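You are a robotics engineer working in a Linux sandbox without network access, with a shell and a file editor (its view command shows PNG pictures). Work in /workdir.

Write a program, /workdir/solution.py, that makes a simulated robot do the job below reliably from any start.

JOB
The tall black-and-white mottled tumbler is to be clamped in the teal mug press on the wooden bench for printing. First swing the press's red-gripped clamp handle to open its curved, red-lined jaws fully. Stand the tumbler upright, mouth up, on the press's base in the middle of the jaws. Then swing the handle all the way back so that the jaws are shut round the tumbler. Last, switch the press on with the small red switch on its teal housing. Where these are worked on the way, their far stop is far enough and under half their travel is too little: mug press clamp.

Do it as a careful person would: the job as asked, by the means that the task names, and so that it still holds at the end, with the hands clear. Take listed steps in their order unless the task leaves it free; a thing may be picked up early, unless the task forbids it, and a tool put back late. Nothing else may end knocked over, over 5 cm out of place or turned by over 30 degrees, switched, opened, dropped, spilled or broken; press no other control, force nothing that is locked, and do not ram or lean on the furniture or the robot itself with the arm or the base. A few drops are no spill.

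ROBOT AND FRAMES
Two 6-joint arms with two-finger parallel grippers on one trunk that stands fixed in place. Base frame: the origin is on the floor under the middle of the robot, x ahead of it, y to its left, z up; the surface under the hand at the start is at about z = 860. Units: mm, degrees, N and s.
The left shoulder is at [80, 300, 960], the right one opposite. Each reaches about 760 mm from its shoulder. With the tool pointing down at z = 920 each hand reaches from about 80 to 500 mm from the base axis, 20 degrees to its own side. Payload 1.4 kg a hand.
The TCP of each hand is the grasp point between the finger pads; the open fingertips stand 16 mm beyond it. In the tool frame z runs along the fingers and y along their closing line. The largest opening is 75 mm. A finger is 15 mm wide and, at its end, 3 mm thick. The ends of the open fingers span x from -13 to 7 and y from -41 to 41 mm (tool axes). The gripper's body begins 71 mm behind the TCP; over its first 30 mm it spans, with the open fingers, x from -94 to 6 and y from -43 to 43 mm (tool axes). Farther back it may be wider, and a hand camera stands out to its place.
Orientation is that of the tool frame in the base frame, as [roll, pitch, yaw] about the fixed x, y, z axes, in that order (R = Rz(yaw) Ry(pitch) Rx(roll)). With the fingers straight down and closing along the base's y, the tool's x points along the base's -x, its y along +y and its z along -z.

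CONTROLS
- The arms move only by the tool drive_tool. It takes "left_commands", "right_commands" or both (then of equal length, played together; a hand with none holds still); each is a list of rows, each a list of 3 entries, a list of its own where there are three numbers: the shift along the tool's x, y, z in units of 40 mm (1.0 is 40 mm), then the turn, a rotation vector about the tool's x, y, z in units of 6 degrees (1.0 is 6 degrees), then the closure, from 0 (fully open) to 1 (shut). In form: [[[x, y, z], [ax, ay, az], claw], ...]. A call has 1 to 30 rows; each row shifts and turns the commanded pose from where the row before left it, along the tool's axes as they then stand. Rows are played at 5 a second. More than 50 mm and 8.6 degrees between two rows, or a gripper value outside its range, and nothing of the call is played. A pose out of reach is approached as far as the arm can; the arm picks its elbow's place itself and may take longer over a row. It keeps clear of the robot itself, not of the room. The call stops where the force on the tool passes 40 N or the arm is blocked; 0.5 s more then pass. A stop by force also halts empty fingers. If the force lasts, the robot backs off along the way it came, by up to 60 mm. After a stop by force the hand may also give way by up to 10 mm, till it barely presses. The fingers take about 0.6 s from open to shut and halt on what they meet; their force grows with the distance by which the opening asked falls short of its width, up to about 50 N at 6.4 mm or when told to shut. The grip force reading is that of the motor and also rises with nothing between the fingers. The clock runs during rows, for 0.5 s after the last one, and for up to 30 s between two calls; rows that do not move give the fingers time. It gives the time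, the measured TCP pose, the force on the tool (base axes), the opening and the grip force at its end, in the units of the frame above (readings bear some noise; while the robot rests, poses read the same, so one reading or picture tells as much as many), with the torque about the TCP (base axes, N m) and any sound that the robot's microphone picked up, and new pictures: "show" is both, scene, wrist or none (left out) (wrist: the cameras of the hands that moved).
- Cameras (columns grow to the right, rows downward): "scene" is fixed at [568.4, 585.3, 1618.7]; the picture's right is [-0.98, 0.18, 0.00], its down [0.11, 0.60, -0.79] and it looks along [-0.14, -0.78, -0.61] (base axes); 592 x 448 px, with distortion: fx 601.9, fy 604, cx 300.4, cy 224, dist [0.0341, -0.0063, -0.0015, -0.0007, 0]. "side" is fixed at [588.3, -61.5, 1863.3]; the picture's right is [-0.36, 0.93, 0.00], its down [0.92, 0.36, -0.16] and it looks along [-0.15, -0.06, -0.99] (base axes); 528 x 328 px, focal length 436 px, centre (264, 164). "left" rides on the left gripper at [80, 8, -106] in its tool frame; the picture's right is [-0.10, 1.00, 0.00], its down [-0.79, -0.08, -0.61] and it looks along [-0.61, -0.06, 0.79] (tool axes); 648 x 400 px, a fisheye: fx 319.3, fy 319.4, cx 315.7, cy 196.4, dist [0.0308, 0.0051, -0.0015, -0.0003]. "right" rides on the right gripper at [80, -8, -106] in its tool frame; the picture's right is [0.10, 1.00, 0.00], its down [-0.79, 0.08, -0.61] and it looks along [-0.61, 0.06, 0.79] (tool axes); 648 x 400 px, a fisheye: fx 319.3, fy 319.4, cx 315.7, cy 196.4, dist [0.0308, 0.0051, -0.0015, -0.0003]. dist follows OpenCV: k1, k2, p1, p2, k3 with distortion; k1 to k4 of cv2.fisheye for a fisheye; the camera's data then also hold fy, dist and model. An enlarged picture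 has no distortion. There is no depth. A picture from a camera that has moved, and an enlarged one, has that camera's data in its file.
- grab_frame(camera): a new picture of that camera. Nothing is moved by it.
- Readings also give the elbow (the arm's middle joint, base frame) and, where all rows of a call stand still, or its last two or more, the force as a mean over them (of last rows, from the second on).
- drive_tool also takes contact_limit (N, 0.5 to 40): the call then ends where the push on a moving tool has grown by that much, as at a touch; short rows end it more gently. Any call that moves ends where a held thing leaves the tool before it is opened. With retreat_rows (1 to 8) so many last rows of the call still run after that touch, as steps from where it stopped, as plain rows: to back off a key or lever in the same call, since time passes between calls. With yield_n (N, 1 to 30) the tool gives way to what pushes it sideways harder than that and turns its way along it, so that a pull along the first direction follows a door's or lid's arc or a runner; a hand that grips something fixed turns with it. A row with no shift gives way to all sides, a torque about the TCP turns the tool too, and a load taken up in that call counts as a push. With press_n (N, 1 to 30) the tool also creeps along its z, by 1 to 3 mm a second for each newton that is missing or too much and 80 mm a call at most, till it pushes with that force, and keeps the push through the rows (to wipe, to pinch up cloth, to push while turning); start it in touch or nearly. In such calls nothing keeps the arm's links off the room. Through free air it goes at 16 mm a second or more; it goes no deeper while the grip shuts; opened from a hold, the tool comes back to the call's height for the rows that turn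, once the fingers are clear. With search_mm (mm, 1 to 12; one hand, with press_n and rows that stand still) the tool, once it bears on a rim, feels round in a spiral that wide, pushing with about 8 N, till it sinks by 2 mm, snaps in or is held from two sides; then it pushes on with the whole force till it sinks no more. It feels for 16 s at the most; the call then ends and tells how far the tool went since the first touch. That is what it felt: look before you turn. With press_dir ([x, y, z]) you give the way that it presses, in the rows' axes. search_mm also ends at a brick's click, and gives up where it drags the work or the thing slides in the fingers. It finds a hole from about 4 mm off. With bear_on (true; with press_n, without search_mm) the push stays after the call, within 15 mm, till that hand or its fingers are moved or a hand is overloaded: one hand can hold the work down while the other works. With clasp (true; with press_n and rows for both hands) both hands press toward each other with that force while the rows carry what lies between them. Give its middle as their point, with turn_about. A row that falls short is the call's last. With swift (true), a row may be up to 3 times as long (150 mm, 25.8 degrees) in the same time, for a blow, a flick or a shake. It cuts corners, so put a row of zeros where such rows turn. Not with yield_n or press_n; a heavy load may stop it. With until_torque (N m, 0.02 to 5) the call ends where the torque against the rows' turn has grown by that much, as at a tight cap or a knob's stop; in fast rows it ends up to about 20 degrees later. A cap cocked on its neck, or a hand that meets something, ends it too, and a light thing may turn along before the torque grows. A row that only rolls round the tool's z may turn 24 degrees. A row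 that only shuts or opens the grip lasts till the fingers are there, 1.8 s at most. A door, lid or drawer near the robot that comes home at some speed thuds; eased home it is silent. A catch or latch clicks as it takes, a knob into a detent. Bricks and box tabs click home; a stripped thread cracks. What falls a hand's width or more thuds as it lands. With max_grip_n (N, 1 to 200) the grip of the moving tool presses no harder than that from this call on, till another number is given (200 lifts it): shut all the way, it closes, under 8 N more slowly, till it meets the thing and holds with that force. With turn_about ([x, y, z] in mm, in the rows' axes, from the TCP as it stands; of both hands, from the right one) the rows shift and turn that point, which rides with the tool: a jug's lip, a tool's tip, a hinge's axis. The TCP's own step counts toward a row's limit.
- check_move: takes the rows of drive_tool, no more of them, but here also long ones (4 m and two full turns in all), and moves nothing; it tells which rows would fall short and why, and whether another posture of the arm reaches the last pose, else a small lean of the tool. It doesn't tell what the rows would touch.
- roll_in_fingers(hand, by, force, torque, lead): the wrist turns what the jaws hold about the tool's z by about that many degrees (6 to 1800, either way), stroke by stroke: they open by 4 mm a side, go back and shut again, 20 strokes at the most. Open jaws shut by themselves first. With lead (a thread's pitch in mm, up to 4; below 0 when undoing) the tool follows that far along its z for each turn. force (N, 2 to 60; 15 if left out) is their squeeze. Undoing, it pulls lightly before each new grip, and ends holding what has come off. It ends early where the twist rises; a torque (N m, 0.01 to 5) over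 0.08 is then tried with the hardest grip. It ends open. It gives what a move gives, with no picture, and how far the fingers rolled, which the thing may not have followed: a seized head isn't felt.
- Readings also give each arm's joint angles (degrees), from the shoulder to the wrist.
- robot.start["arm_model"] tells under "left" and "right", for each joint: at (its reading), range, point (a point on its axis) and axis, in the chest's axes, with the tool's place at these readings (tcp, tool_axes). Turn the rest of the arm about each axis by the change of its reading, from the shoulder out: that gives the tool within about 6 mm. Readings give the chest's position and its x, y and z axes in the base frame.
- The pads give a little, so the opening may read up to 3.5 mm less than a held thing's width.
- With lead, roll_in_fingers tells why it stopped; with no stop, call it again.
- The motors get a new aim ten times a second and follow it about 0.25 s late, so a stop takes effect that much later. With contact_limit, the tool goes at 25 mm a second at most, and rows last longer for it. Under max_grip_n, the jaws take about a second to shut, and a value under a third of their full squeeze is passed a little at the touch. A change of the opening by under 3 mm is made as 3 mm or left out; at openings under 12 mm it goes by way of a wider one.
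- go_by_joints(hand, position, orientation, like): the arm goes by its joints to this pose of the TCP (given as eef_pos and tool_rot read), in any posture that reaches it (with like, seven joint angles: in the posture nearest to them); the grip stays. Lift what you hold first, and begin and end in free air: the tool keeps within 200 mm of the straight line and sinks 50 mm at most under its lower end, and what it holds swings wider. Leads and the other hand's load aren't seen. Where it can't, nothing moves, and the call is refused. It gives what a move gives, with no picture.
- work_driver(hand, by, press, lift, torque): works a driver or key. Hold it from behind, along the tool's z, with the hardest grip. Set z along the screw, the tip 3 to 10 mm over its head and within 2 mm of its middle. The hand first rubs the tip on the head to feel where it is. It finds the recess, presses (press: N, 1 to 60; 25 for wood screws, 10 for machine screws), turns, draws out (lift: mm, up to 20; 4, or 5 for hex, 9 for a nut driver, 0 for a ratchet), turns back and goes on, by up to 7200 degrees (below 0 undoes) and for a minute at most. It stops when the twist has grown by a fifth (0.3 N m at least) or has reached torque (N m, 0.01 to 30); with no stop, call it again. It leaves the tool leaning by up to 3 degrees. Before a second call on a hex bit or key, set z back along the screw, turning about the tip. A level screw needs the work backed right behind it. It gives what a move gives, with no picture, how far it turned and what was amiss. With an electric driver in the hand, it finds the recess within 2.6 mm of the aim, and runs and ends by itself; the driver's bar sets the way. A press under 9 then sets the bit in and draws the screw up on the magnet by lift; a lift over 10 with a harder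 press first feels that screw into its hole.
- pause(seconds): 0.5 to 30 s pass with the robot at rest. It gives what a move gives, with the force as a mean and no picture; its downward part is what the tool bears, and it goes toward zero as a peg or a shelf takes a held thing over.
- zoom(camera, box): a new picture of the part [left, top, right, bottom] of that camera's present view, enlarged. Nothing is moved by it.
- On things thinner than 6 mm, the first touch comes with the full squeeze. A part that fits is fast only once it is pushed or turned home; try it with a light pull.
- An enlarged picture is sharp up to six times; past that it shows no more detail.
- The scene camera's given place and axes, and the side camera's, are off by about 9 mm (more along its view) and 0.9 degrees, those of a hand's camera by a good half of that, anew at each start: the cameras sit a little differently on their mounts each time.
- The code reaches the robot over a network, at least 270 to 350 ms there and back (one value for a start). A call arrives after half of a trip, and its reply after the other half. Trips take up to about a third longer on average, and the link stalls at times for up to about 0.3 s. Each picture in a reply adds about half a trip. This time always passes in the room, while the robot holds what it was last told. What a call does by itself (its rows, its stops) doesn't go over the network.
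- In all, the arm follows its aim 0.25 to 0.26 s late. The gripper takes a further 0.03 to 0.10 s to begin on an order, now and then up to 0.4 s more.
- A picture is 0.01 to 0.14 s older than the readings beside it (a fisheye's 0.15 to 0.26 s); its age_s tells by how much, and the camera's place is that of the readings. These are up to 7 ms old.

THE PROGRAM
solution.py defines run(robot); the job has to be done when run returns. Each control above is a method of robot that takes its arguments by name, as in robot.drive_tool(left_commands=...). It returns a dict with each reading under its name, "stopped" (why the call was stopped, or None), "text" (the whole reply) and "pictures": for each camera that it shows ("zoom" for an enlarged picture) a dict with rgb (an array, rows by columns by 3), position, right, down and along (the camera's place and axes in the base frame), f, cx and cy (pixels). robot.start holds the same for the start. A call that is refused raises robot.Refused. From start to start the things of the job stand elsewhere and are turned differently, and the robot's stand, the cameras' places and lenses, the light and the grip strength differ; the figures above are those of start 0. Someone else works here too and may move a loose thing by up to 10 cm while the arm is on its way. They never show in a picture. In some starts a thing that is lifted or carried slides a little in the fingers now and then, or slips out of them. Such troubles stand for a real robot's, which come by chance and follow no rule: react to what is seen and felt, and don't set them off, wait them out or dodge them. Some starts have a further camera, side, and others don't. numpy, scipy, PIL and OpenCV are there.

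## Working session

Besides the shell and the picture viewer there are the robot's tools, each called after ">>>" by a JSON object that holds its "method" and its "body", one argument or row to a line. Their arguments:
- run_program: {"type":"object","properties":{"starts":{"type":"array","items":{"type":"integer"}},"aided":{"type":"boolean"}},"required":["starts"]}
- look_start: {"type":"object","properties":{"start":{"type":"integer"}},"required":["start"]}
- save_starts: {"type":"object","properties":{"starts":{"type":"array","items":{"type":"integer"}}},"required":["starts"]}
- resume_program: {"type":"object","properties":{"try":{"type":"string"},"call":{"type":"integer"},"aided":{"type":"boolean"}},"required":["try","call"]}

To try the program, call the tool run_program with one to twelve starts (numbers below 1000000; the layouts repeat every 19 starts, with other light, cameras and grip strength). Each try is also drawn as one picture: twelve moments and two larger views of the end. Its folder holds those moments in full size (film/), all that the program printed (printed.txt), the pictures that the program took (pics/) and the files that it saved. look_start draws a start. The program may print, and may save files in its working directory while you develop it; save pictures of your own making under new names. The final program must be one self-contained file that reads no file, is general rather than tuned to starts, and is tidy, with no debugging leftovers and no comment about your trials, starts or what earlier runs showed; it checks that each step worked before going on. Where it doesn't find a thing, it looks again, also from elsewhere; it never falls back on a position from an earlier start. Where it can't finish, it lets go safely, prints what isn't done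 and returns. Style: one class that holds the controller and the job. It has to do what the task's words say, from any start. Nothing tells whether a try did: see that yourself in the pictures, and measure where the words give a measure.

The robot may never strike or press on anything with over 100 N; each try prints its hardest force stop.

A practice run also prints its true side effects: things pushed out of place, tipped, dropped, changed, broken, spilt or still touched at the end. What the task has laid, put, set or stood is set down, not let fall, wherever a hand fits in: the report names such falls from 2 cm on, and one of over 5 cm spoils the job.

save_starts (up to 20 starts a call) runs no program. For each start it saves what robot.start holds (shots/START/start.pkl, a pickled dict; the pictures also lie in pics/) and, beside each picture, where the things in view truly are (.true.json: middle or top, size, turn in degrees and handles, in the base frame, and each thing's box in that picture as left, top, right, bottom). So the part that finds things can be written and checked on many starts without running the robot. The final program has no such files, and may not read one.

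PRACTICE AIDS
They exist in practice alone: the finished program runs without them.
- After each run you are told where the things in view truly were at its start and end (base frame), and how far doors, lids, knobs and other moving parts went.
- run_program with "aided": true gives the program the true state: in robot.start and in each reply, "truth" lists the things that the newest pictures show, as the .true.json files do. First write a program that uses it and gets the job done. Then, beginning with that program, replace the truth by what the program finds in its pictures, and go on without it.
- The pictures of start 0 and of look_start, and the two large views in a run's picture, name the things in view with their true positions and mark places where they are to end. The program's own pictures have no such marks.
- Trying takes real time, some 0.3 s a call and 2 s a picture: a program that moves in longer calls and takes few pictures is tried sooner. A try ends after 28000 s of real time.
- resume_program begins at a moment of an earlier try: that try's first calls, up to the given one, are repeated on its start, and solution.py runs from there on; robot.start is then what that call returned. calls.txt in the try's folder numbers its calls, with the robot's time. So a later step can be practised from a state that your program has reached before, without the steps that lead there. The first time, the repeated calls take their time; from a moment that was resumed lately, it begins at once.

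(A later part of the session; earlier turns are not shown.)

>>> {"method": "run_program", "body": {
  "starts": [23,105],
  "aided": true
}}

```text
start 23: the program ran to its end; ended at 299 s after 122 calls; force stops 0; side effects: none; picture: runs/023_start23/film.png
truly, at the start (base frame, mm): mug press clamp middle [663.0, -125.0, 928.0], turned to 0.0 degrees (shut 0.0, open 40.0); tall tumbler middle [534.0, -149.0, 965.0], turned -153.0 degrees; mug press cuff top [690.0, -160.0, 882.0], turned -90.0 degrees; mug press power switch middle [610.0, -288.0, 912.0], turned to -0.0 degrees (shut 0.0, open 44.0); jar candle middle [547.0, 412.0, 900.0], turned -12.0 degrees; badge blank middle [490.0, 100.0, 864.0], turned 90.0 degrees; craft paint bottle middle [635.0, 370.0, 907.0], turned -160.0 degrees; badge blank middle [565.0, 100.0, 864.0], turned 90.0 degrees; craft bench column 3 top drawer middle [592.0, 275.0, 706.0], slid to 0.0 (shut 0.0, open 410.0); craft bench column 4 top drawer middle [597.0, -171.0, 727.0], slid to 0.0 (shut 0.0, open 410.0); badge press middle [685.0, 230.0, 922.0], turned -90.0 degrees; badge blank middle [640.0, 100.0, 864.0], turned 90.0 degrees; mug press middle [710.0, -200.0, 935.0], turned -90.0 degrees; tag engraver start button middle [614.0, 550.0, 913.0], slid to -0.0 (shut 0.0, open 3.0); twine spool middle [717.0, 389.0, 890.0], turned -154.0 degrees; pet tag middle [480.0, 660.0, 861.0], turned -90.0 degrees
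truly, at the end (base frame, mm): mug press clamp middle [663.0, -126.0, 928.0], turned to 0.0 degrees (shut 0.0, open 40.0); tall tumbler middle [691.0, -166.0, 987.0], turned -157.0 degrees; mug press cuff top [690.0, -160.0, 882.0], turned -90.0 degrees; mug press power switch middle [610.0, -288.0, 920.0], turned to 44.0 degrees (shut 0.0, open 44.0); jar candle middle [547.0, 412.0, 900.0], turned -12.0 degrees; badge blank middle [490.0, 100.0, 864.0], turned 90.0 degrees; craft paint bottle middle [635.0, 370.0, 907.0], turned -160.0 degrees; badge blank middle [565.0, 100.0, 864.0], turned 90.0 degrees; craft bench column 3 top drawer middle [592.0, 275.0, 706.0], slid to 0.0 (shut 0.0, open 410.0); badge press middle [685.0, 230.0, 922.0], turned -90.0 degrees; badge blank middle [640.0, 100.0, 864.0], turned 90.0 degrees; tag engraver start button middle [614.0, 550.0, 913.0], slid to -0.0 (shut 0.0, open 3.0); twine spool middle [717.0, 389.0, 890.0], turned -154.0 degrees; pet tag middle [480.0, 660.0, 861.0], turned -90.0 degrees; badge press lever middle [741.0, 230.0, 1084.0], turned to -0.0 degrees (shut 0.0, open 65.0); craft bench column 3 second drawer middle [592.0, 275.0, 523.0], slid to 0.0 (shut 0.0, open 410.0)
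truly, parts that move: mug press clamp turns from 0 (shut) to 40 (open) degrees: 0 at the start, 0 to 40 on the way, 0 at the end; mug press power switch turns from 0 (shut) to 44 (open) degrees: -0 at the start, -0 to 44 on the way, 44 at the end; craft bench column 3 top drawer slides from 0 (shut) to 410 (open) mm: 0 at the start, 0 to 0 on the way, 0 at the end; craft bench column 4 top drawer slides from 0 (shut) to 410 (open) mm: 0 at the start, 0 to 0 on the way, 0 at the end; tag engraver start button slides from 0 (shut) to 3 (open) mm: -0 at the start, -0 to -0 on the way, -0 at the end; badge press lever turns from 0 (shut) to 65 (open) degrees: -0 at the start, -0 to -0 on the way, -0 at the end; craft bench column 3 second drawer slides from 0 (shut) to 410 (open) mm: 0 at the start, 0 to 0 on the way, 0 at the end
The tumbler is clamped in the press, and the press is on.
t 298.1 pics 106

start 105: the program ran to its end; ended at 260 s after 102 calls; force stops 0; side effects: none; picture: runs/023_start105/film.png
truly, at the start (base frame, mm): mug press clamp middle [613.0, -125.0, 928.0], turned to 0.0 degrees (shut 0.0, open 40.0); tall tumbler middle [359.0, -179.0, 965.0], turned -27.0 degrees; mug press cuff top [640.0, -160.0, 882.0], turned -90.0 degrees; mug press power switch middle [560.0, -288.0, 912.0], turned to -0.0 degrees (shut 0.0, open 44.0); jar candle middle [497.0, 412.0, 900.0], turned -12.0 degrees; craft paint bottle middle [585.0, 370.0, 907.0], turned -160.0 degrees; badge blank middle [440.0, 100.0, 864.0], turned 90.0 degrees; craft bench column 3 top drawer middle [542.0, 275.0, 706.0], slid to 0.0 (shut 0.0, open 410.0); badge blank middle [515.0, 100.0, 864.0], turned 90.0 degrees; craft bench column 4 top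 drawer middle [547.0, -171.0, 727.0], slid to 0.0 (shut 0.0, open 410.0); badge press middle [635.0, 230.0, 922.0], turned -90.0 degrees; mug press middle [660.0, -200.0, 935.0], turned -90.0 degrees; badge blank middle [590.0, 100.0, 864.0], turned 90.0 degrees; twine spool middle [667.0, 389.0, 890.0], turned -154.0 degrees; tag engraver start button middle [564.0, 550.0, 913.0], slid to -0.0 (shut 0.0, open 3.0); badge press lever middle [691.0, 230.0, 1084.0], turned to -0.0 degrees (shut 0.0, open 65.0)
truly, at the end (base frame, mm): mug press clamp middle [613.0, -126.0, 928.0], turned to 0.0 degrees (shut 0.0, open 40.0); tall tumbler middle [641.0, -165.0, 987.0], turned -36.0 degrees; mug press cuff top [640.0, -160.0, 882.0], turned -90.0 degrees; mug press power switch middle [560.0, -288.0, 920.0], turned to 44.0 degrees (shut 0.0, open 44.0); jar candle middle [497.0, 412.0, 900.0], turned -12.0 degrees; craft paint bottle middle [585.0, 370.0, 907.0], turned -160.0 degrees; badge blank middle [440.0, 100.0, 864.0], turned 90.0 degrees; craft bench column 3 top drawer middle [542.0, 275.0, 706.0], slid to 0.0 (shut 0.0, open 410.0); badge blank middle [515.0, 100.0, 864.0], turned 90.0 degrees; badge press middle [635.0, 230.0, 922.0], turned -90.0 degrees; badge blank middle [590.0, 100.0, 864.0], turned 90.0 degrees; twine spool middle [667.0, 389.0, 890.0], turned -154.0 degrees; tag engraver start button middle [564.0, 550.0, 913.0], slid to -0.0 (shut 0.0, open 3.0); badge press lever middle [691.0, 230.0, 1084.0], turned to -0.0 degrees (shut 0.0, open 65.0); pet tag middle [430.0, 660.0, 861.0], turned -90.0 degrees; mug press middle [660.0, -200.0, 935.0], turned -90.0 degrees
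truly, parts that move: mug press clamp turns from 0 (shut) to 40 (open) degrees: 0 at the start, 0 to 40 on the way, 0 at the end; mug press power switch turns from 0 (shut) to 44 (open) degrees: -0 at the start, -0 to 44 on the way, 44 at the end; craft bench column 3 top drawer slides from 0 (shut) to 410 (open) mm: 0 at the start, 0 to 0 on the way, 0 at the end; craft bench column 4 top drawer slides from 0 (shut) to 410 (open) mm: 0 at the start, 0 to 0 on the way, 0 at the end; tag engraver start button slides from 0 (shut) to 3 (open) mm: -0 at the start, -0 to -0 on the way, -0 at the end; badge press lever turns from 0 (shut) to 65 (open) degrees: -0 at the start, -0 to -0 on the way, -0 at the end
The tumbler is clamped in the press, and the press is on.
t 259.4 pics 82
```

```bash
cd /workdir && cp -r src src_v5 && python dev/sum.py 023; for s in 23 105; do grep "GBJ\|withdraw\|CUT" runs/023_start$s/trace.txt | tr -s ' ' | cut -c1-150; done; grep "free_catc/\(strain\|_d\|leave\)\|swing_han/\(_d\|leave\)" runs/023_start105/trace.txt | tr -s ' ' | sed 's/open_clam\///' | cut -c1-170 | head -18
```

```text
023_start105 catch [] sw [] seat (1.0, -3.0) maxtilt 1.0 moves [] picks 2 stops [] cut 0 bad 2 side True  
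023_start23 catch [] sw [] seat (3.0, -5.0) maxtilt 3.0 moves [] picks 2 stops [] cut 0 bad 14 side True  
 GBJ moved [ -3.6 -3.5 -11.9] 68.6 None F [2.5, 1.2, 0.4]
 GBJ moved [ 5.8 -4.3 0.8] 13.8 None F [-2.0, -1.0, 0.1]
 GBJ moved [-4.2 -0.5 -9.7] 68.4 None F [2.6, 1.4, 1.4]
 GBJ moved [ 0.4 -1.3 -2.1] 74.9 None F [-0.4, -0.7, 0.1]
298.1 withdraw/travel/_d 9 [ 328.6 -300.8 1061.2 0.4 45. ] lead [ 0.4 -0. -0.9 0.6 0.4 0.7] F [-0.2 -1.1 -3.4] o 74.9 g 0.0 
 GBJ moved [ -3.5 -3. -12.2] 69.8 None F [-0.1, -2.4, -2.4]
 GBJ moved [ 3.8 -6.4 1.4] 13.8 None F [4.3, 0.9, 0.0]
 GBJ moved [ -3.9 -0.8 -11. ] 69.6 None F [-0.9, 0.8, 1.4]
 GBJ moved [ 0.3 -1.4 -0.8] 75.0 None F [1.2, -0.4, 0.6]
259.4 withdraw/travel/_d 9 [ 328.8 -299.3 1060.1 0.6 44.9] lead [ 0.3 -0.2 -0.7 0.5 0.6 0.4] F [ 0.7 -1.8 -2.1] o 75.0 g 0.0 
 74.6 free_catc/_d 5 [563.6 -74.6 943.8 57.8 27. ] lead [ 0.2 1. -0.8 -0.3 0.2 0.3] F [-5.9 -2.6 0.6] o 55.8 g 0.0 
 97.0 free_catc/_d 5 [612.6 -24.9 948. 41.2 25.4] lead [ 0.2 0.7 -1.1 3. 0.7 -0.2] F [-8.7 -4.3 -2.8] o 13.8 g 58.2 
 98.4 free_catc/leave_han/relax/_d 1 [612.9 -25.1 948.5 41.2 25.3] lead [ 0. 0. 0. 0.1 0.1 -0.1] F [ 1.1 0.4 -1. ] o 13.8 g 58.2 
100.8 free_catc/leave_han/grip/_d 0 [612.9 -25.2 948.5 41.3 25.3] lead [ 0.1 -0. 0. 0. 0.2 -0. ] F [2.5 0.7 0.6] o 55.8 g 0.0 
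103.7 free_catc/leave_han/_d 8 [ 540.9 -88.5 1006.5 41.4 26.1] lead [-0.2 -0.8 0.5 0.6 -0.4 -0.3] F [4.9 2.4 0.3] o 55.8 g 0.1 
122.3 swing_han/_d 11 [622.7 -24.8 964. 31.1 30.4] lead [-0.1 2.5 -1.1 -4. -0.7 -0.5] F [-15.5 -7.6 2.6] o 19.2 g 57.8 
123.7 swing_han/leave_han/relax/_d 1 [622.1 -25.2 965.2 31.1 30.5] lead [ 0. 0.2 0.1 -0.3 0. -0. ] F [ 0.3 -0.1 0.9] o 19.2 g 58.3 
126.3 swing_han/leave_han/grip/_d 0 [622.2 -25.4 965.2 31.1 30.5] lead [ 0. 0.2 0.1 -0.3 0. -0. ] F [-1.2 -0.7 0.1] o 56.2 g 0.1 
128.7 swing_han/leave_han/_d 6 [ 573.6 -55.3 1011.2 31.2 31.7] lead [-0.2 -0.9 1. -0.1 -0.4 -0.2] F [6.4 3.4 1.1] o 56.2 g 0.1 
213.0 shut_clam/swing_han/_d 22 [ 543.5 -110.2 962. 32.1 25.6] lead [-0.9 -1.6 0.7 2.1 -0.7 -0.8] F [ 9.7 7.1 -0.1] o 19.5 g 57.8 heard: click
214.4 shut_clam/swing_han/leave_han/relax/_d 1 [ 543.5 -109.4 961.5 32.1 25.6] lead [-0.1 -0.1 0. 0.1 -0.1 -0.1] F [-0.5 -0.1 0.1] o 19.5 g 58.2 
216.8 shut_clam/swing_han/leave_han/grip/_d 0 [ 543.5 -109.5 961.5 32.2 25.6] lead [-0. -0.1 0. 0.1 0.1 -0.1] F [ 0.8 0.6 -0.1] o 56.5 g 0.0 
219.3 shut_clam/swing_han/leave_han/_d 6 [ 492.9 -141.4 1003.5 32.1 26.6] lead [-0.1 -0.7 0.5 0.4 -0.2 -0.1] F [4.9 2. 0.5] o 56.5 g 0.1 
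```

```bash
cd /workdir && wc -l src/*.py && cat src/a_head.py && cat dev/build.py
```

```text
  334 src/a_head.py
  343 src/b_see.py
  567 src/c_act.py
 1244 total
"""Clamp the tall tumbler in the mug press and switch the press on.

Shape models of the press, the tumbler and the fingers are matched to the edges in
the pictures. One Kalman filter holds where the things are together with the errors
of the cameras and of the hand's readings, so the right hand can be steered by sight.
Units are mm, degrees and N; a pose is a 4 x 4 matrix in the base frame.
"""
import contextlib
import itertools

import cv2
import numpy as np
from scipy.ndimage import gaussian_filter1d
from scipy.spatial import ConvexHull
from scipy.spatial.transform import Rotation

BENCH_Z = 860.0

# The press's own frame stands on the bench under the jaws, x toward the press's back.
BASE_TOP, BASE_MIDDLE, BASE_HALF = 22.0, (20, -40, 0), (100, 135)
SEAT = np.array([0.5, -5.0, BASE_TOP])
HINGE = np.array([52.2, -9.2, 0.0])
HANDLE = np.array([-97.2, 54.8, 104.0])
HANDLE_PITCH, JAW_TRAVEL = 27.0, 40
SWITCH_PIVOT = np.array([-70.0, -128.0, 56.0])
SWITCH_TRAVEL = 44

CUP_HEIGHT, CUP_FOOT, CUP_MOUTH = 210.0, 33.8, 36.8
CUP_WEIGHT = 3.0
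HOLD_HEIGHT, HIGHEST_HOLD, HOLD_PITCH = 115.0, 160.0, 15.0
CARRY_LIFT, SEAT_LIFT = 15.0, 12.0

FULL_OPENING, HANDLE_OPENING, PALM_DEPTH = 75.0, 56.0, 42.0
ARM_AXIS = {"right": np.array([60.0, -300.0, 960.0]), "left": np.array([60.0, 300.0, 960.0])}
SHOULDER_OFFSET, UPPER_ARM, FOREARM, FOREARM_BEND, WRIST_LINK = 20.0, 264.0, 252.2, 13.76, 74.0
WRIST_IN_TOOL = np.array([-44.0, 0.0, -166.3])
JOINT_RANGE = np.array([[-148, 173], [-88, 118], [2, 175], [-88, 88], [2, 178], [-118, 118]])
JOINT_STIFFNESS = np.array([80, 80, 80, 12, 10.5, 10])  # N m per radian
JOINT_DEAD_BAND = np.array([0.2, 0.65, 0.75, 0.8, 0.35, 0.3])

# Balls (x, y, z, radius) in the tool frame that cover the hand.
HAND_BALLS = np.array(
    [(1, y, 8, 9) for y in (-39, 0, 39)] + [(-8, y, -15, 17) for y in (-41, 0, 41)]
    + [(x, y, -48, 22) for x in (-5, -35) for y in (-48, 0, 48)]
    + [(x, y, -85, 26) for x in (-15, -72) for y in (-22, 22)]
    + [(-44, 0, -120, 42), (-44, 0, -166, 42), (5, 0, -112, 12), (30, -3, -110, 12),
       (55, -6, -108, 12), (80, -8, -106, 20)], float)

# Layout of the filter's state. The tumbler has a place and two leans; while it is held, they are
# taken from the grip, and the third entry is the grip's height above its foot.
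PRESS, JAW, SWITCH, CUP = slice(0, 3), 3, 4, slice(5, 10)
DEPTH, HOLD, SWING = 5, 7, 9
HAND, MOUNT = slice(10, 16), slice(16, 22)
FIXED_CAMERAS = {"scene": slice(22, 28), "side": slice(28, 34)}
STATE_SIZE = 34
HAND_SPREAD = np.array([5, 5, 5, 2.5, 2.5, 2.5])

BODY, MOVING_JAW, LEVER, TUMBLER, TOOL, FINGER_A, FINGER_B = range(7)
PARTS = {"press": (BODY, MOVING_JAW, LEVER), "cup": (TUMBLER,), "fingers": (FINGER_A, FINGER_B)}
NOTHING, TEAL, RED, BLACK, MOTTLED, DARK, STEEL, UNSEEN = range(8)


# ---------------------------------------------------------------- geometry

def unit(v):
    return v / np.linalg.norm(v, axis=-1, keepdims=True)


def ramp(value, low, high):
    return np.clip((value - low) / (high - low), 0, 1)


def turn(vector):
    return Rotation.from_rotvec(vector, degrees=True).as_matrix()


def turn_of(matrix):
    return Rotation.from_matrix(matrix).as_rotvec(degrees=True)


def pose(place=(0, 0, 0), rotation=np.eye(3)):
    place = np.asarray(place, float)
    result = np.zeros(place.shape[:-1] + (4, 4))
    result[..., :3, :3], result[..., :3, 3], result[..., 3, 3] = rotation, place, 1
    return result


def nudged(frame, error):
    """The frame shifted by error[:3] and turned about its origin by error[3:]."""
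    return pose(frame[:3, 3] + error[:3], turn(error[3:]) @ frame[:3, :3])


def placed(frame, points):
    return np.asarray(points, float) @ frame[..., :3, :3].swapaxes(-1, -2) + frame[..., None, :3, 3]


def spot(frame, point):
    return frame[:3, :3] @ point + frame[:3, 3]


def heading(yaw, pitch=0.0):
    yaw, pitch = np.radians([yaw, pitch])
    return np.array([np.cos(yaw) * np.cos(pitch), np.sin(yaw) * np.cos(pitch), -np.sin(pitch)])


def bearing(vector):
    return np.degrees(np.arctan2(vector[..., 1], vector[..., 0]))


def tool_pose(stance):
    """Stances are [x, y, z, yaw, pitch]: the fingers close level and point pitch below level."""
    stance = np.asarray(stance, float)
    angles = (stance[..., 3:] + [0, 90]).reshape(-1, 2)
    rotation = Rotation.from_euler("ZY", angles, degrees=True).as_matrix()
    return pose(stance[..., :3], rotation.reshape(stance.shape[:-1] + (3, 3)))


def stance_of(frame):
    yaw = bearing(frame[:3, 1]) - 90
    along = frame[:3, 2]
    pitch = np.degrees(np.arctan2(-along[2], along @ heading(yaw)))
    return np.r_[frame[:3, 3], (yaw + 180) % 360 - 180, pitch]


# ---------------------------------------------------------------- the arm

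def joints_for(frames, side="right"):
    """Joint angles for a stack of tool poses, and by how many mm each is out of reach."""
    wrist = placed(frames, [WRIST_IN_TOOL])[:, 0] - ARM_AXIS[side]
    swing = bearing(wrist)
    in_plane = turn(np.outer(-swing, [0, 0, 1])) @ frames[:, :3, :3]
    tip, bend, roll = Rotation.from_matrix(in_plane).as_euler("YXZ").T
    tip = (tip + np.pi / 2) % (2 * np.pi) - np.pi / 2
    out = np.hypot(wrist[:, 0], wrist[:, 1]) - SHOULDER_OFFSET - WRIST_LINK * np.sin(tip)
    up = wrist[:, 2] - WRIST_LINK * np.cos(tip)
    span = np.hypot(out, up)
    fold = np.arccos(np.clip((span**2 - UPPER_ARM**2 - FOREARM**2) / (2 * UPPER_ARM * FOREARM), -1, 1))
    shoulder = np.arctan2(out, up) - np.arctan2(FOREARM * np.sin(fold), UPPER_ARM + FOREARM * np.cos(fold))
    elbow = fold + np.radians(FOREARM_BEND)
    rest = np.degrees([shoulder, elbow, tip - shoulder - elbow, bend + np.pi / 2, roll])
    return np.column_stack([swing, *rest]), np.maximum(span - UPPER_ARM - FOREARM + 8, 0)


def arm_chain(joints, side="right"):
    """Tool poses for a stack of joint angles, with a point and the axis of every joint."""
    bend = np.radians(FOREARM_BEND)
    links = [(0, 0, 0), (SHOULDER_OFFSET, 0, 0), (0, 0, UPPER_ARM),
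             (-FOREARM * np.sin(bend), 0, FOREARM * np.cos(bend)), (0, 0, WRIST_LINK), (0, 0, 0)]
    rotation, point = np.tile(np.eye(3), (len(joints), 1, 1)), ARM_AXIS[side]
    points, axes = [], []
    for link, axis, angle in zip(links, np.eye(3)[[2, 1, 1, 1, 0, 2]], (joints - [0, 0, 0, 0, 90, 0]).T):
        point = point + rotation @ link
        points.append(point)
        axes.append(rotation @ axis)
        rotation = rotation @ turn(np.outer(angle, axis))
    return pose(point - rotation @ WRIST_IN_TOOL, rotation), np.stack(points, 1), np.stack(axes, 1)


def arm_balls(frames, side="right"):
    """Centres and radii of balls that cover the hand and then the arm, for a stack of poses."""
    _, points, axes = arm_chain(joints_for(frames, side)[0], side)
    share = np.linspace(0, 1, 7)[:, None]
    links = [points[:, None, i] * (1 - share) + points[:, None, i + 1] * share for i in (1, 2)]
    motor = points[:, None, 4] - 55 * axes[:, None, 4]
    centres = np.concatenate([placed(frames, HAND_BALLS[:, :3]), motor, *links], 1)
    return centres, np.r_[HAND_BALLS[:, 3], np.full(15, 38)]


# ---------------------------------------------------------------- shapes

def convex(part, colour, corners, rounding=0.0, step=5.0):
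    """A convex piece: its planes, and points on its edges with their direction and two normals."""
    points = np.array(corners, float)
    if rounding:
        ball = unit(np.array([d for d in itertools.product((-1, 0, 1), repeat=3) if any(d)], float))
        points = (points[:, None] + rounding * ball).reshape(-1, 3)
    hull = ConvexHull(points)
    normals, edges = hull.equations[:, :3], []
    for i, (triangle, neighbours) in enumerate(zip(hull.simplices, hull.neighbors)):
        for k, j in enumerate(neighbours):
            a, b = points[np.delete(triangle, k)]
            count = round(np.linalg.norm(b - a) / step)
            if j > i and normals[i] @ normals[j] < 0.9999:
                edges += [np.r_[a + (b - a) * (n + 0.5) / count, unit(b - a), normals[i], normals[j]]
                          for n in range(count)]
    return {"part": part, "colour": colour, "planes": np.unique(hull.equations.round(5), axis=0),
            "edges": np.reshape(edges, (-1, 12))}


def box(*spans):
    return list(itertools.product(*spans))


def arc(centre, radius, heights, angles):
    return [(centre[0] + radius * np.cos(a), centre[1] + radius * np.sin(a), z)
            for z in heights for a in np.radians(angles)]


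def shapes():
    circle = np.arange(0, 360, 11.25)
    housing = [(-65, 20), (-65, 88.5), (1.8, 145.4), (105, 145.4), (105, 20)]
    display = [(-45.7, 112.1), (-25.4, 129.4), (-44.9, 111.1), (-24.6, 128.4)]
    pieces = [
        convex(BODY, TEAL, box((-72.6, 113.2), (-167.8, 87.6), (13, 14.6)), 7, 8),
        convex(BODY, TEAL, [(x, y, z) for x, z in housing for y in (-164.5, -91.2)], 5.1, 8),
        convex(BODY, BLACK, box((-70.3, -69), (-139.9, -116.1), (33.1, 78.6))),
        convex(BODY, BLACK, [(x, y, z) for x, z in display for y in (-157.8, -98.2)]),
        convex(BODY, STEEL, arc(HINGE, 5, (22, 101), circle[::4])),
        convex(LEVER, RED, box((-19.3, 2), (-5.5, 5.5), (-2.2, 2.2)), 1.5, 2.5),
        convex(MOVING_JAW, RED, arc(HANDLE, 9.7, (49.8, 124.8), circle[::2]), step=3.5),
        convex(MOVING_JAW, STEEL, [(x, y + d, z) for x, y in ((-24, 33), (-92, 53))
                                   for d in (-5, 5) for z in (69, 81)]),
        convex(TUMBLER, MOTTLED, arc((0, 0), CUP_FOOT, [0], circle) + arc((0, 0), CUP_MOUTH, [CUP_HEIGHT], circle)),
        convex(TOOL, UNSEEN, box((-94, 22), (-70, 70), (-100, -52))),
    ]
    for part, first, last in ((BODY, -3, -131), (MOVING_JAW, 7, 133)):
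        angles = np.linspace(first, last, 11)
        for pair in zip(angles, angles[1:]):
            for colour, radii, top in ((RED, (40.3, 45.8), 96), (STEEL, (45.8, 48.5), 98)):
                corners = [p for r in radii for p in arc((0.7, -9.8), r, (23.4, top), pair)]
                pieces.append(convex(part, colour, corners))
    sections = [(16, -4.6, 6.7, 2.7), (4, -15.6, 7.3, 4.3), (-12.8, -26.7, 8.2, 6.5), (-55, -54.5, 8.9, 23.3)]
    for part, side in ((FINGER_A, 1), (FINGER_B, -1)):
        for group in (sections[:3], sections[2:]):
            corners = [(x, side * y, z) for z, back, front, thick in group for x in (back, front) for y in (0, thick)]
            pieces.append(convex(part, DARK, corners, step=2.5))
    return pieces


# ---------------------------------------------------------------- pictures

def to_pixels(picture, points):
    """Pixel places of points that are given in the camera's frame."""
    x, y, z = np.moveaxis(points, -1, 0)
    k = picture.get("dist", np.zeros(5))
    if picture.get("model") == "fisheye":
        radius = np.hypot(x, y) + 1e-9
        angle = np.arctan2(radius, z)
        scale = angle * np.polyval([k[3], k[2], k[1], k[0], 1], angle**2) / radius
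        u, v = x * scale, y * scale
    else:
        a, b = x / np.maximum(z, 1e-3), y / np.maximum(z, 1e-3)
        s = np.minimum(a * a + b * b, 1)
        scale = np.polyval([k[4], k[1], k[0], 1], s)
        u = a * scale + 2 * k[2] * a * b + k[3] * (s + 2 * a * a)
        v = b * scale + 2 * k[3] * a * b + k[2] * (s + 2 * b * b)
    return np.stack([picture["cx"] + picture["f"] * u, picture["cy"] + picture.get("fy", picture["f"]) * v], -1)


def in_picture(picture, pixels):
    height, width = picture["rgb"].shape[:2]
    return ((pixels > 3) & (pixels < (width - 4, height - 4))).all(-1)


def colours_at(picture, pixels):
    grid = pixels.reshape(len(pixels), -1, 2).astype(np.float32)
    found = cv2.remap(picture["smooth"], grid, None, cv2.INTER_LINEAR, borderMode=cv2.BORDER_REPLICATE)
    return found.reshape(pixels.shape[:-1] + (3,))


def tealness(rgb):
    r, g, b = np.moveaxis(rgb, -1, 0)
    return ramp((g - r) / (g + 12), 0.12, 0.3) * ramp(b / (g + 1), 0.5, 0.65) * ramp(b / (g + 1), 1.5, 1.25)


def redness(rgb):
    r, g, b = np.moveaxis(rgb, -1, 0)
    return ramp((r - g) / (r + 10), 0.42, 0.56) * ramp((g - b) / (r + 10), 0.26, 0.18)


def warmth(rgb):
    return np.log((rgb[..., 0] + 10) / (rgb[..., 2] + 10))


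def greyness(rgb):
    return ramp(warmth(rgb), 0.7, 0.4) * (1 - tealness(rgb))


def border_fit(colour, inside, outside):
    """How well colours on both sides of each outline point suit the piece that it bounds."""
    fit = np.zeros(inside.shape[:-1])
    for kind in np.unique(colour):
        a, b = inside[colour == kind], outside[colour == kind]
        if kind == TEAL:
            value = tealness(a) * (1 - tealness(b))
        elif kind == RED:
            value = redness(a) * (1 - redness(b))
        elif kind == BLACK:
            value = tealness(b) * (1 - tealness(a)) * (1 - redness(a))
        elif kind == DARK:
            value = ramp(b.mean(-1) / (a.mean(-1) + 5), 1.2, 1.6) * ramp(a.mean(-1), 120, 90)
        else:
            coloured = np.maximum(ramp(warmth(b) - warmth(a), 0.1, 0.3), tealness(b))
            unlike = ramp(np.abs(np.log((b.mean(-1) + 10) / (a.mean(-1) + 10))), 0.05, 0.3)
            value = ramp(warmth(a), 0.85, 0.6) * (1 - tealness(a)) * np.maximum(coloured, 0.5 * unlike)
        fit[colour == kind] = value
    return fit


def best_shift(picture, outline, span):
    """The shift of the whole outline in the picture that suits the colours best."""
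    step = max(span / 12, 1.5)
    shifts = np.array(box(*[np.arange(-span, span + step / 2, step)] * 2))
    pixels, normals = outline["pixels"][:, None] + shifts, outline["normals"][:, None]
    score = sum(border_fit(outline["colour"], colours_at(picture, pixels - gap * normals),
                           colours_at(picture, pixels + gap * normals)).mean(0) for gap in (step, 2.5 * step))
    return shifts[np.argmax(score - 0.1 * (shifts**2).sum(1) / span**2)], step


def nearest_edges(picture, outline, spread):
    """For each outline point, the distance outward to the likeliest edge and its strength."""
    reach = int(2 * np.max(spread)) + 1
    normals = outline["normals"][:, None]
    line = outline["pixels"][:, None] + np.arange(-reach - 3, reach + 4)[:, None] * normals
    colours = sum(colours_at(picture, line + k * normals[..., ::-1] * [-1, 1]) for k in (-1.5, 0, 1.5)) / 3
    slope = np.linalg.norm(colours[:, 4:-2] - colours[:, 2:-4], axis=2)
    peak = (slope[:, 1:-1] >= slope[:, :-2]) & (slope[:, 1:-1] >= slope[:, 2:])
    strength = peak * (border_fit(outline["colour"], colours[:, :-6], colours[:, 6:]) * slope / (slope + 12))[:, 1:-1]
    offsets, rows = np.arange(1 - reach, reach), np.arange(len(slope))
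    best = np.argmax(strength * np.exp(-0.5 * (offsets / np.reshape(spread, (-1, 1)))**2), axis=1)
    before, top, after = (slope[rows, best + k] for k in range(3))
    fraction = np.clip(0.5 * (before - after) / np.minimum(before - 2 * top + after, -1e-6), -0.5, 0.5)
    return offsets[best] + fraction, strength[rows, best]


def pattern_likeness(reference, pattern, reach):
    """How alike two (values, mask) patterns are for each shift of up to reach rows, at the best spin."""
    (known, known_mask), (seen, seen_mask) = [np.pad(a, ((reach, reach), (3, 3))) for a in reference], pattern
    product, known_power, seen_power, overlap = (
        np.maximum(cv2.matchTemplate(a, b, cv2.TM_CCORR), 1e-3)
        for a, b in ((known, seen), (known**2, seen_mask), (known_mask, seen**2), (known_mask, seen_mask)))
    return (product * np.sqrt(overlap / (seen_mask.sum() + 1) / (known_power * seen_power))).max(1)


import sys
s=''.join(open('src/'+f).read() for f in('a_head.py','b_see.py','c_act.py'))
if 'debug' in sys.argv:
    s=s.replace("        if fitting.mean() <","        picture[thing] = fitting.mean(), len(fitting)\n        if fitting.mean() <").replace("        if scores[best] < ","        picture.setdefault('log', []).append('slide%d/%.2f' % (slides[best], scores[best]))\n        if scores[best] < ")
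    s+=open('dev/draw.py').read()+open('dev/debug.py').read()
for a in sys.argv[1:]:
    if a.endswith('.py'): s+=open(a).read()
compile(s,'solution.py','exec'); open('solution.py','w').write(s); print(len(s.split('\n')),'lines')
```

```bash
cd /workdir && cat src/b_see.py
```

```text
class MugPressJob:
    """Sees the press and the tumbler, steers the right arm and does the job's four steps."""

    class Failed(Exception):
        """A step could not be done."""

    class Mishap(Failed):
        """Something has slipped, moved or gone out of sight, and a new try may help."""

    def __init__(self, robot):
        self.robot = robot
        self.readings = dict(robot.start)
        self.pieces = shapes()
        self.state = np.zeros(STATE_SIZE)
        self.covariance = np.zeros((STATE_SIZE, STATE_SIZE))
        self.restart(HAND, 0, HAND_SPREAD)
        self.restart(MOUNT, 0, [4.5, 4.5, 4.5, 0.4, 0.4, 0.4])
        for entries in FIXED_CAMERAS.values():
            self.restart(entries, 0, [7, 7, 7, 0.7, 0.7, 0.7])
        self.known = set()
        self.finger_views = 0
        self.held = None
        self.blotches = None
        self.command = self.read_pose()
        self.claw = 0.0
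        self.load = 0.0
        self.drag = np.zeros(6)
        self.dead_band = np.array([JOINT_DEAD_BAND, JOINT_DEAD_BAND])
        self.random = np.random.default_rng(0)

    # ------------------------------------------------------------ what is believed

    def restart(self, entries, value, spread):
        self.state[entries] = value
        self.covariance[entries, :] = self.covariance[:, entries] = 0
        self.loosen(entries, spread)

    def loosen(self, entries, spread):
        index = np.arange(STATE_SIZE)[entries]
        self.covariance[index, index] += np.square(spread)

    def read_pose(self, side="right"):
        rotation = Rotation.from_euler("xyz", self.readings[side + "_tool_rot"], degrees=True)
        return pose(self.readings[side + "_eef_pos"], rotation.as_matrix())

    def frames(self, state=None):
        """The poses of all parts, in the order of their numbers."""
        state = self.state if state is None else state
        x, y, yaw = state[PRESS]
        body = pose((x, y, BENCH_Z), turn([0, 0, yaw]))
        jaw = body @ pose(HINGE, turn([0, 0, -state[JAW]])) @ pose(-HINGE)
        lever = body @ pose(SWITCH_PIVOT, turn([0, state[SWITCH] - SWITCH_TRAVEL / 2, 0]))
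        tool = nudged(self.read_pose(), state[HAND])
        place, lean = state[CUP][:3], turn([*state[CUP][3:], 0])
        cup = pose(place, lean)
        if self.held is not None:
            cup = tool @ self.held @ pose(place * [1, 1, 0], lean) @ pose(place * [0, 0, -1])
        half = self.readings["right_opening"] / 2
        return np.array([body, jaw, lever, cup, tool, tool @ pose((0, half, 0)), tool @ pose((0, -half, 0))])

    def camera(self, picture, state=None):
        state = self.state if state is None else state
        if picture["name"] in FIXED_CAMERAS:
            return nudged(picture["pose"], state[FIXED_CAMERAS[picture["name"]]])
        read = self.read_pose()
        return nudged(read, state[HAND]) @ nudged(np.linalg.inv(read) @ picture["pose"], state[MOUNT])

    def pixels(self, picture, points):
        """Where points of the room lie in a picture, and whether the robot leaves them in view."""
        camera = self.camera(picture)
        local = (points - camera[:3, 3]) @ camera[:3, :3]
        pixels = to_pixels(picture, local)
        seen = in_picture(picture, pixels) & (local[..., 2] > 15)
        if picture["name"] in FIXED_CAMERAS:
            distance = np.linalg.norm(local, axis=-1)
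            for side, tool in (("right", self.frames()[TOOL]), ("left", self.read_pose("left"))):
                centres, radii = arm_balls(tool[None], side)
                for centre, radius in zip((centres[0] - camera[:3, 3]) @ camera[:3, :3], radii):
                    along = local @ centre / distance
                    seen &= (along > distance) | (centre @ centre - along**2 > (radius + 4)**2)
        return pixels, seen

    # ------------------------------------------------------------ matching shapes to pictures

    def shown(self):
        return [piece for piece in self.pieces if piece["part"] >= TOOL
                or any(piece["part"] in PARTS[thing] for thing in self.known)]

    def cast(self, frames, eye, rays):
        """Distance to the first piece on each ray, and that piece's colour."""
        pieces = self.shown()
        inverse = np.linalg.inv(frames)
        planes = np.vstack([piece["planes"] @ inverse[piece["part"]] for piece in pieces])
        first = np.cumsum([0] + [len(piece["planes"]) for piece in pieces[:-1]])
        slope = rays @ planes[:, :3].T + 1e-12
        meet = -(planes[:, :3] @ eye + planes[:, 3]) / slope
        enter = np.maximum.reduceat(np.where(slope < 0, meet, -np.inf), first, 1)
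        leave = np.minimum.reduceat(np.where(slope > 0, meet, np.inf), first, 1)
        enter[(enter > leave) | (enter < 0)] = np.inf
        colour = np.array([piece["colour"] for piece in pieces])[enter.argmin(1)]
        return enter.min(1), np.where(np.isfinite(enter.min(1)), colour, NOTHING)

    def outline(self, picture, state, parts):
        """Points on the borders of these parts that the camera should see."""
        frames, camera = self.frames(state), self.camera(picture, state)
        eye, found = camera[:3, 3], []
        for piece in self.pieces:
            if piece["part"] in parts and piece["colour"] < STEEL:
                frame, edges = frames[piece["part"]], piece["edges"]
                sight = edges[:, :3] - (eye - frame[:3, 3]) @ frame[:3, :3]
                edges = edges[((sight * edges[:, 6:9]).sum(1) < 0) != ((sight * edges[:, 9:]).sum(1) < 0)]
                found.append(np.column_stack([placed(frame, edges[:, :3]), edges[:, 3:6] @ frame[:3, :3].T, edges[:, :3],
                                              np.tile([piece["part"], piece["colour"]], (len(edges), 1))]))
        found = np.vstack(found)
        found = found[self.pixels(picture, found[:, :3])[1]]
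        points, tangents, colour = found[:, :3], found[:, 3:6], found[:, 10]
        rays, distance = unit(points - eye), np.linalg.norm(points - eye, axis=1)
        across = unit(np.cross(rays, tangents))
        left, right = (self.cast(frames, eye, rays + k * 1.5 / picture["f"] * across)[1] for k in (-1, 1))
        across[right == colour] *= -1
        beyond = np.where(right == colour, left, right)
        keep = ((left == colour) != (right == colour)) & (self.cast(frames, eye, rays)[0] > distance - 1.5)
        keep &= (beyond != UNSEEN) & (beyond != DARK) & ~((colour == TEAL) & (beyond != NOTHING))
        pixels, ahead, aside = (to_pixels(picture, (points + 0.1 * d - eye) @ camera[:3, :3])
                                for d in (0, tangents, across))
        normals = unit(ahead - pixels)[:, ::-1] * [-1, 1]
        normals *= np.sign(((aside - pixels) * normals).sum(1))[:, None]
        outline = {"local": found[:, 6:9], "part": found[:, 9].astype(int), "colour": colour,
                   "pixels": pixels, "normals": normals, "distance": distance}
        return {key: value[keep] for key, value in outline.items()}

    def sensitivity(self, picture, state, outline):
        """How each outline point moves in the picture with each entry of the state."""
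        def project(at):
            frames = np.linalg.inv(self.camera(picture, at)) @ self.frames(at)
            return to_pixels(picture, placed(frames[outline["part"]], outline["local"][:, None])[:, 0])
        middle = project(state)
        return np.stack([(project(state + step) - middle) / 0.02 for step in 0.02 * np.eye(STATE_SIZE)], -1)

    def update(self, rows, wanted, weight):
        """The change of the state and its new covariance after measurements of rows @ change."""
        information = rows.T @ (weight[:, None] * rows)
        covariance = np.linalg.solve(np.eye(STATE_SIZE) + self.covariance @ information, self.covariance)
        return covariance @ rows.T @ (weight * wanted), (covariance + covariance.T) / 2

    def match(self, picture, thing):
        """Update the belief by a thing's edges: True if they fit, False if not, None if out of view."""
        state = self.state.copy()
        outline = self.outline(picture, state, PARTS[thing])
        if len(outline["part"]) < (25 if thing == "press" else 18):
            return None
        drift = np.median(self.sensitivity(picture, state, outline), axis=0)
        span = min(3 * np.sqrt(np.linalg.eigvalsh(drift @ self.covariance @ drift.T)[-1]), 120)
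        if span > 6:
            shift, step = best_shift(picture, outline, span)
            state += self.update(drift, shift, np.full(2, 1 / step**2))[0]
        for widest in [w for w in (span / 5, span / 8, span / 13) if w > 3] + [3, 2, 1.5]:
            outline = self.outline(picture, state, PARTS[thing])
            if len(outline["part"]) < 15:
                return False
            rows = np.einsum("np,nps->ns", outline["normals"], self.sensitivity(picture, state, outline))
            spread = np.sqrt(np.einsum("ns,st,nt->n", rows, self.covariance, rows))
            misfit, strength = nearest_edges(picture, outline, np.clip(2 * spread, 1.5, widest))
            noise = np.hypot(widest / 2.5, 0.4 * picture["f"] / outline["distance"])
            wanted = misfit + rows @ (state - self.state)
            # Neighbouring points err alike, so the last round, which sets the covariance, trusts them less.
            trust = (0.1 if widest < 2 else 0.6) * strength * (strength > 0.12)
            for _ in range(4):
                change, covariance = self.update(rows, wanted, trust / (noise**2 + misfit**2))
                misfit = wanted - rows @ change
            state = self.state + change
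        fitting = (strength > 0.12) & (np.abs(misfit) < 2 * noise)
        if fitting.mean() < (0.75 if thing == "fingers" else 0.5):
            return False
        self.state, self.covariance = state, covariance
        return True

    def scan(self, pictures, entries, part, *ranges):
        """Set entries of the state to the values at which the part that they move suits the pictures best."""
        values = box(*ranges)
        scores = np.zeros(len(values))
        for picture, (i, value) in itertools.product(pictures, enumerate(values)):
            state = self.state.copy()
            state[entries] = value
            outline = self.outline(picture, state, (part,))
            if len(outline["part"]):
                offsets, strength = nearest_edges(picture, outline, 3)
                scores[i] += (strength * np.exp(-(offsets / 4)**2) - 0.1).sum()
        self.restart(entries, values[scores.argmax()], [r.step for r in ranges])

    def pattern(self, picture, cup, half_angle, last_row):
        """The blotches on the tumbler's near side, unrolled in rows of 3 mm, and where they are seen."""
        heights, angles = np.arange(4, CUP_HEIGHT, 3), np.arange(180 - half_angle, 181 + half_angle, 6)
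        pixels, seen = self.pixels(picture, placed(cup, arc((0, 0), (CUP_FOOT + CUP_MOUTH) / 2, heights, angles)))
        mask = (seen & (pixels[:, 1] < picture["cy"] + last_row)).reshape(len(heights), -1).astype(np.float32)
        light = np.log(colours_at(picture, pixels).mean(-1) + 8).reshape(mask.shape) * mask
        # Gloss runs along the tumbler and the hand's shadow across it: both are taken out.
        mean, weight = (gaussian_filter1d(a, 4, axis=0, mode="constant") for a in (light, mask))
        light -= mask * mean / (weight + 1e-6)
        light -= mask * 0.7 * light.sum(1, keepdims=True) / (mask.sum(1, keepdims=True) + 1e-6)
        return light, mask

    def track_slide(self, picture):
        """Find from its blotches how far the held tumbler has slid down through the fingers."""
        cup, slides = self.frames()[TUMBLER], 3 * np.arange(-24, 25)
        scores = pattern_likeness(self.blotches, self.pattern(picture, cup, 45, 45), 24)
        possible = (self.state[HOLD] + slides > HOLD_HEIGHT - 15) & (cup[2, 3] - slides > BENCH_Z - 10)
        best = np.argmax(possible * scores - 0.08 * (np.abs(slides) > 6))
        if scores[best] < 0.3:
            self.loosen(HOLD, 8)
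            return
        self.restart(HOLD, self.state[HOLD] + slides[best], 2.5)
        if abs(slides[best]) > 6:
            self.loosen(CUP, [3, 1, 0, 1, 4])

    # ------------------------------------------------------------ searching the bench

    def search_press(self, pictures):
        """Try all places and turns of the press: it must be teal up to its borders and its grip red."""
        step, margin = 6, 42
        xs, ys = np.arange(150, 1150, step), np.arange(-750, 650, step)
        teal = (box((-66, 20, 106), (-160, -90, 80), [18]) + box((10, 98), (-156, -100), [143])
                + box([-58], (-156, -100), [85]))
        bare = box((-100, 140), (-150, -40, 70), [18]) + box((-50, 20, 90), (-195, 115), [18])
        marks = ([(p, tealness, 1) for p in teal] + [(p, tealness, -0.5) for p in bare]
                 + [((*HANDLE[:2], z), redness, 2) for z in (70, 110)])
        yaws = np.arange(-45, 46, 3)
        score = np.zeros((len(yaws), len(xs) - 2 * margin, len(ys) - 2 * margin))
        for picture in pictures:
            layers = {}
            for z, kind in {(point[2], kind) for point, kind, _ in marks}:
                pixels, seen = self.pixels(picture, np.stack(np.broadcast_arrays(xs[:, None], ys, BENCH_Z + z), -1))
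                layers[z] = cv2.blur(seen * (kind(colours_at(picture, pixels)) - 0.2), (3, 3))
            for yaw, total in zip(yaws, score):
                fit = 0
                for point, _, weight in marks:
                    i, j = margin + np.round(turn([0, 0, yaw])[:2] @ point / step).astype(int)
                    fit = fit + weight * layers[point[2]][i:i + total.shape[0], j:j + total.shape[1]]
                # The cameras disagree by a few centimetres about where a thing is.
                total += (fit + cv2.dilate(fit, np.ones((5, 5)))) / 2
        k, i, j = np.unravel_index(score.argmax(), score.shape)
        best = score.max(), (xs[margin + i], ys[margin + j], yaws[k])
        if best[0] < 4:
            return False
        self.restart(PRESS, best[1], [25, 25, 4])
        self.known.add("press")
        if not any([self.match(picture, "press") for picture in pictures]):
            self.known.remove("press")
        return "press" in self.known

    def cup_evidence(self, picture, feet):
        """For each place of the foot, how much the picture shows a grey, mottled column there."""
        eye = self.camera(picture)[:3, 3]
        toward = unit((eye - feet) * [1, 1, 0])[:, None]
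        aside, up = np.cross(toward, [0, 0, 1]), np.array([0, 0, 1])
        inner = np.array(box(np.linspace(30, 190, 8), (-26, 0, 26), [0]) + box([205], (-18, -6, 6, 18), (-22, 22)))
        outer = np.array(box(np.linspace(10, 210, 8), (-46, 46), [0]) + box([215], (-25, -8, 8, 25), [-46]))
        samples = []
        for table in (inner, outer):
            pixels, seen = self.pixels(picture, feet[:, None] + table[:, :1] * up + table[:, 1:2] * aside
                                       + table[:, 2:] * toward)
            colours = colours_at(picture, pixels)
            samples.append((greyness(colours), seen, np.log(colours.mean(-1) + 10)))
        (grey, seen, light), (grey_around, seen_around, _) = samples
        count = seen.sum(1) + 1e-3
        mean = (light * seen).sum(1) / count
        mottling = ramp((np.abs(light - mean[:, None]) * seen).sum(1) / count, 0.08, 0.22)
        filled = ramp((grey * seen).sum(1) / count, 0.55, 0.95)
        apart = ((1 - grey_around) * seen_around).sum(1) / len(outer)
        return (filled * (0.3 + 0.7 * mottling) * (0.4 + apart) - 0.3) * count / len(inner)

    def search_cup(self, pictures, near=None):
        """Look for the standing tumbler all over the arm's reach, or within 15 cm of a place."""
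        xs, ys = np.arange(310, 790, 7.0), np.arange(-450, 240, 7.0)
        feet = np.stack(np.broadcast_arrays(xs[:, None], ys, BENCH_Z), -1)
        score = sum(cv2.dilate(self.cup_evidence(picture, feet.reshape(-1, 3)).reshape(feet.shape[:2]), np.ones((2, 2)))
                    for picture in pictures)
        if near is not None:
            score[np.linalg.norm((feet - near)[..., :2], axis=-1) > 150] = -1
        index = np.unravel_index(score.argmax(), score.shape)
        self.known.discard("cup")
        if score[index] < 0.25:
            return False
        self.restart(CUP, [*(feet[index] - [3.5, 3.5, 0]), 0, 0], [18, 18, 0.3, 0.1, 0.1])
        self.known.add("cup")
        if not any([self.match(picture, "cup") for picture in pictures]):
            self.known.remove("cup")
        return "cup" in self.known

    def unpack(self, reply):
        """The pictures of a reply from the fixed cameras and the right hand, made ready for use."""
        pictures = []
        for name in ("side", "scene", "right"):
            if name in reply.get("pictures", {}):
                picture = dict(reply["pictures"][name], name=name)
                u, _, v = np.linalg.svd(np.column_stack([picture[k] for k in ("right", "down", "along")]))
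                picture["pose"] = pose(picture["position"], u @ v)
                picture["smooth"] = cv2.GaussianBlur(np.asarray(picture["rgb"], np.float32), (0, 0), 0.7)
                pictures.append(picture)
        return pictures

    def look(self, reply=None):
        """Update the belief from a reply's pictures, and search again for what is no longer there."""
        pictures = self.unpack(reply or {}) or self.all_pictures()
        self.loosen(CUP, [1, 1, 0, 0, 0] if self.held is None else [1, 0.5, 0, 0.5, 1])
        if self.held is not None:
            self.track_slide(pictures[-1])
        if self.finger_views < 3 and self.claw < 0.5:
            self.finger_views += bool(self.match(pictures[-1], "fingers"))
        for thing in ("press", "cup"):
            found = [self.match(picture, thing) for picture in pictures] if thing in self.known else [False]
            if False in found and (thing == "cup" or True not in found):
                if reply:
                    return self.look()
                self.find_again(pictures, thing, True in found)
        return pictures

    def all_pictures(self):
        names = [name for name in ("side", "scene", "right") if name in self.robot.start["pictures"]]
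        return [picture for name in names for picture in self.unpack(self.robot.grab_frame(camera=name))]

    def find_again(self, pictures, thing, partly_seen):
        before = self.state.copy(), self.covariance.copy(), set(self.known)
        if thing == "press":
            found = self.search_press(pictures)
        elif self.held is not None:
            self.scan(pictures, [DEPTH, SWING], TUMBLER, range(-36, 19, 6), range(-24, 37, 3))
            self.loosen(CUP, [0, 1, 0, 1, 0])
            self.track_slide(pictures[-1])
            found = any([self.match(picture, "cup") for picture in pictures])
        elif "cup" in self.known and self.cup_on_press():
            self.loosen(CUP, [10, 10, 0, 1, 1])
            found = any([self.match(picture, "cup") for picture in pictures])
        else:
            found = self.search_cup(pictures, self.state[CUP][:3].copy() if "cup" in self.known else None)
        if not found and (partly_seen or thing == "press" or self.held is not None):
            self.state, self.covariance, self.known = before
            if thing == "cup" and self.held is not None:
                raise self.Mishap("the tumbler has shifted in the fingers")

    def cup_on_press(self):
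        return self.state[CUP][2] > BENCH_Z + BASE_TOP / 2
```

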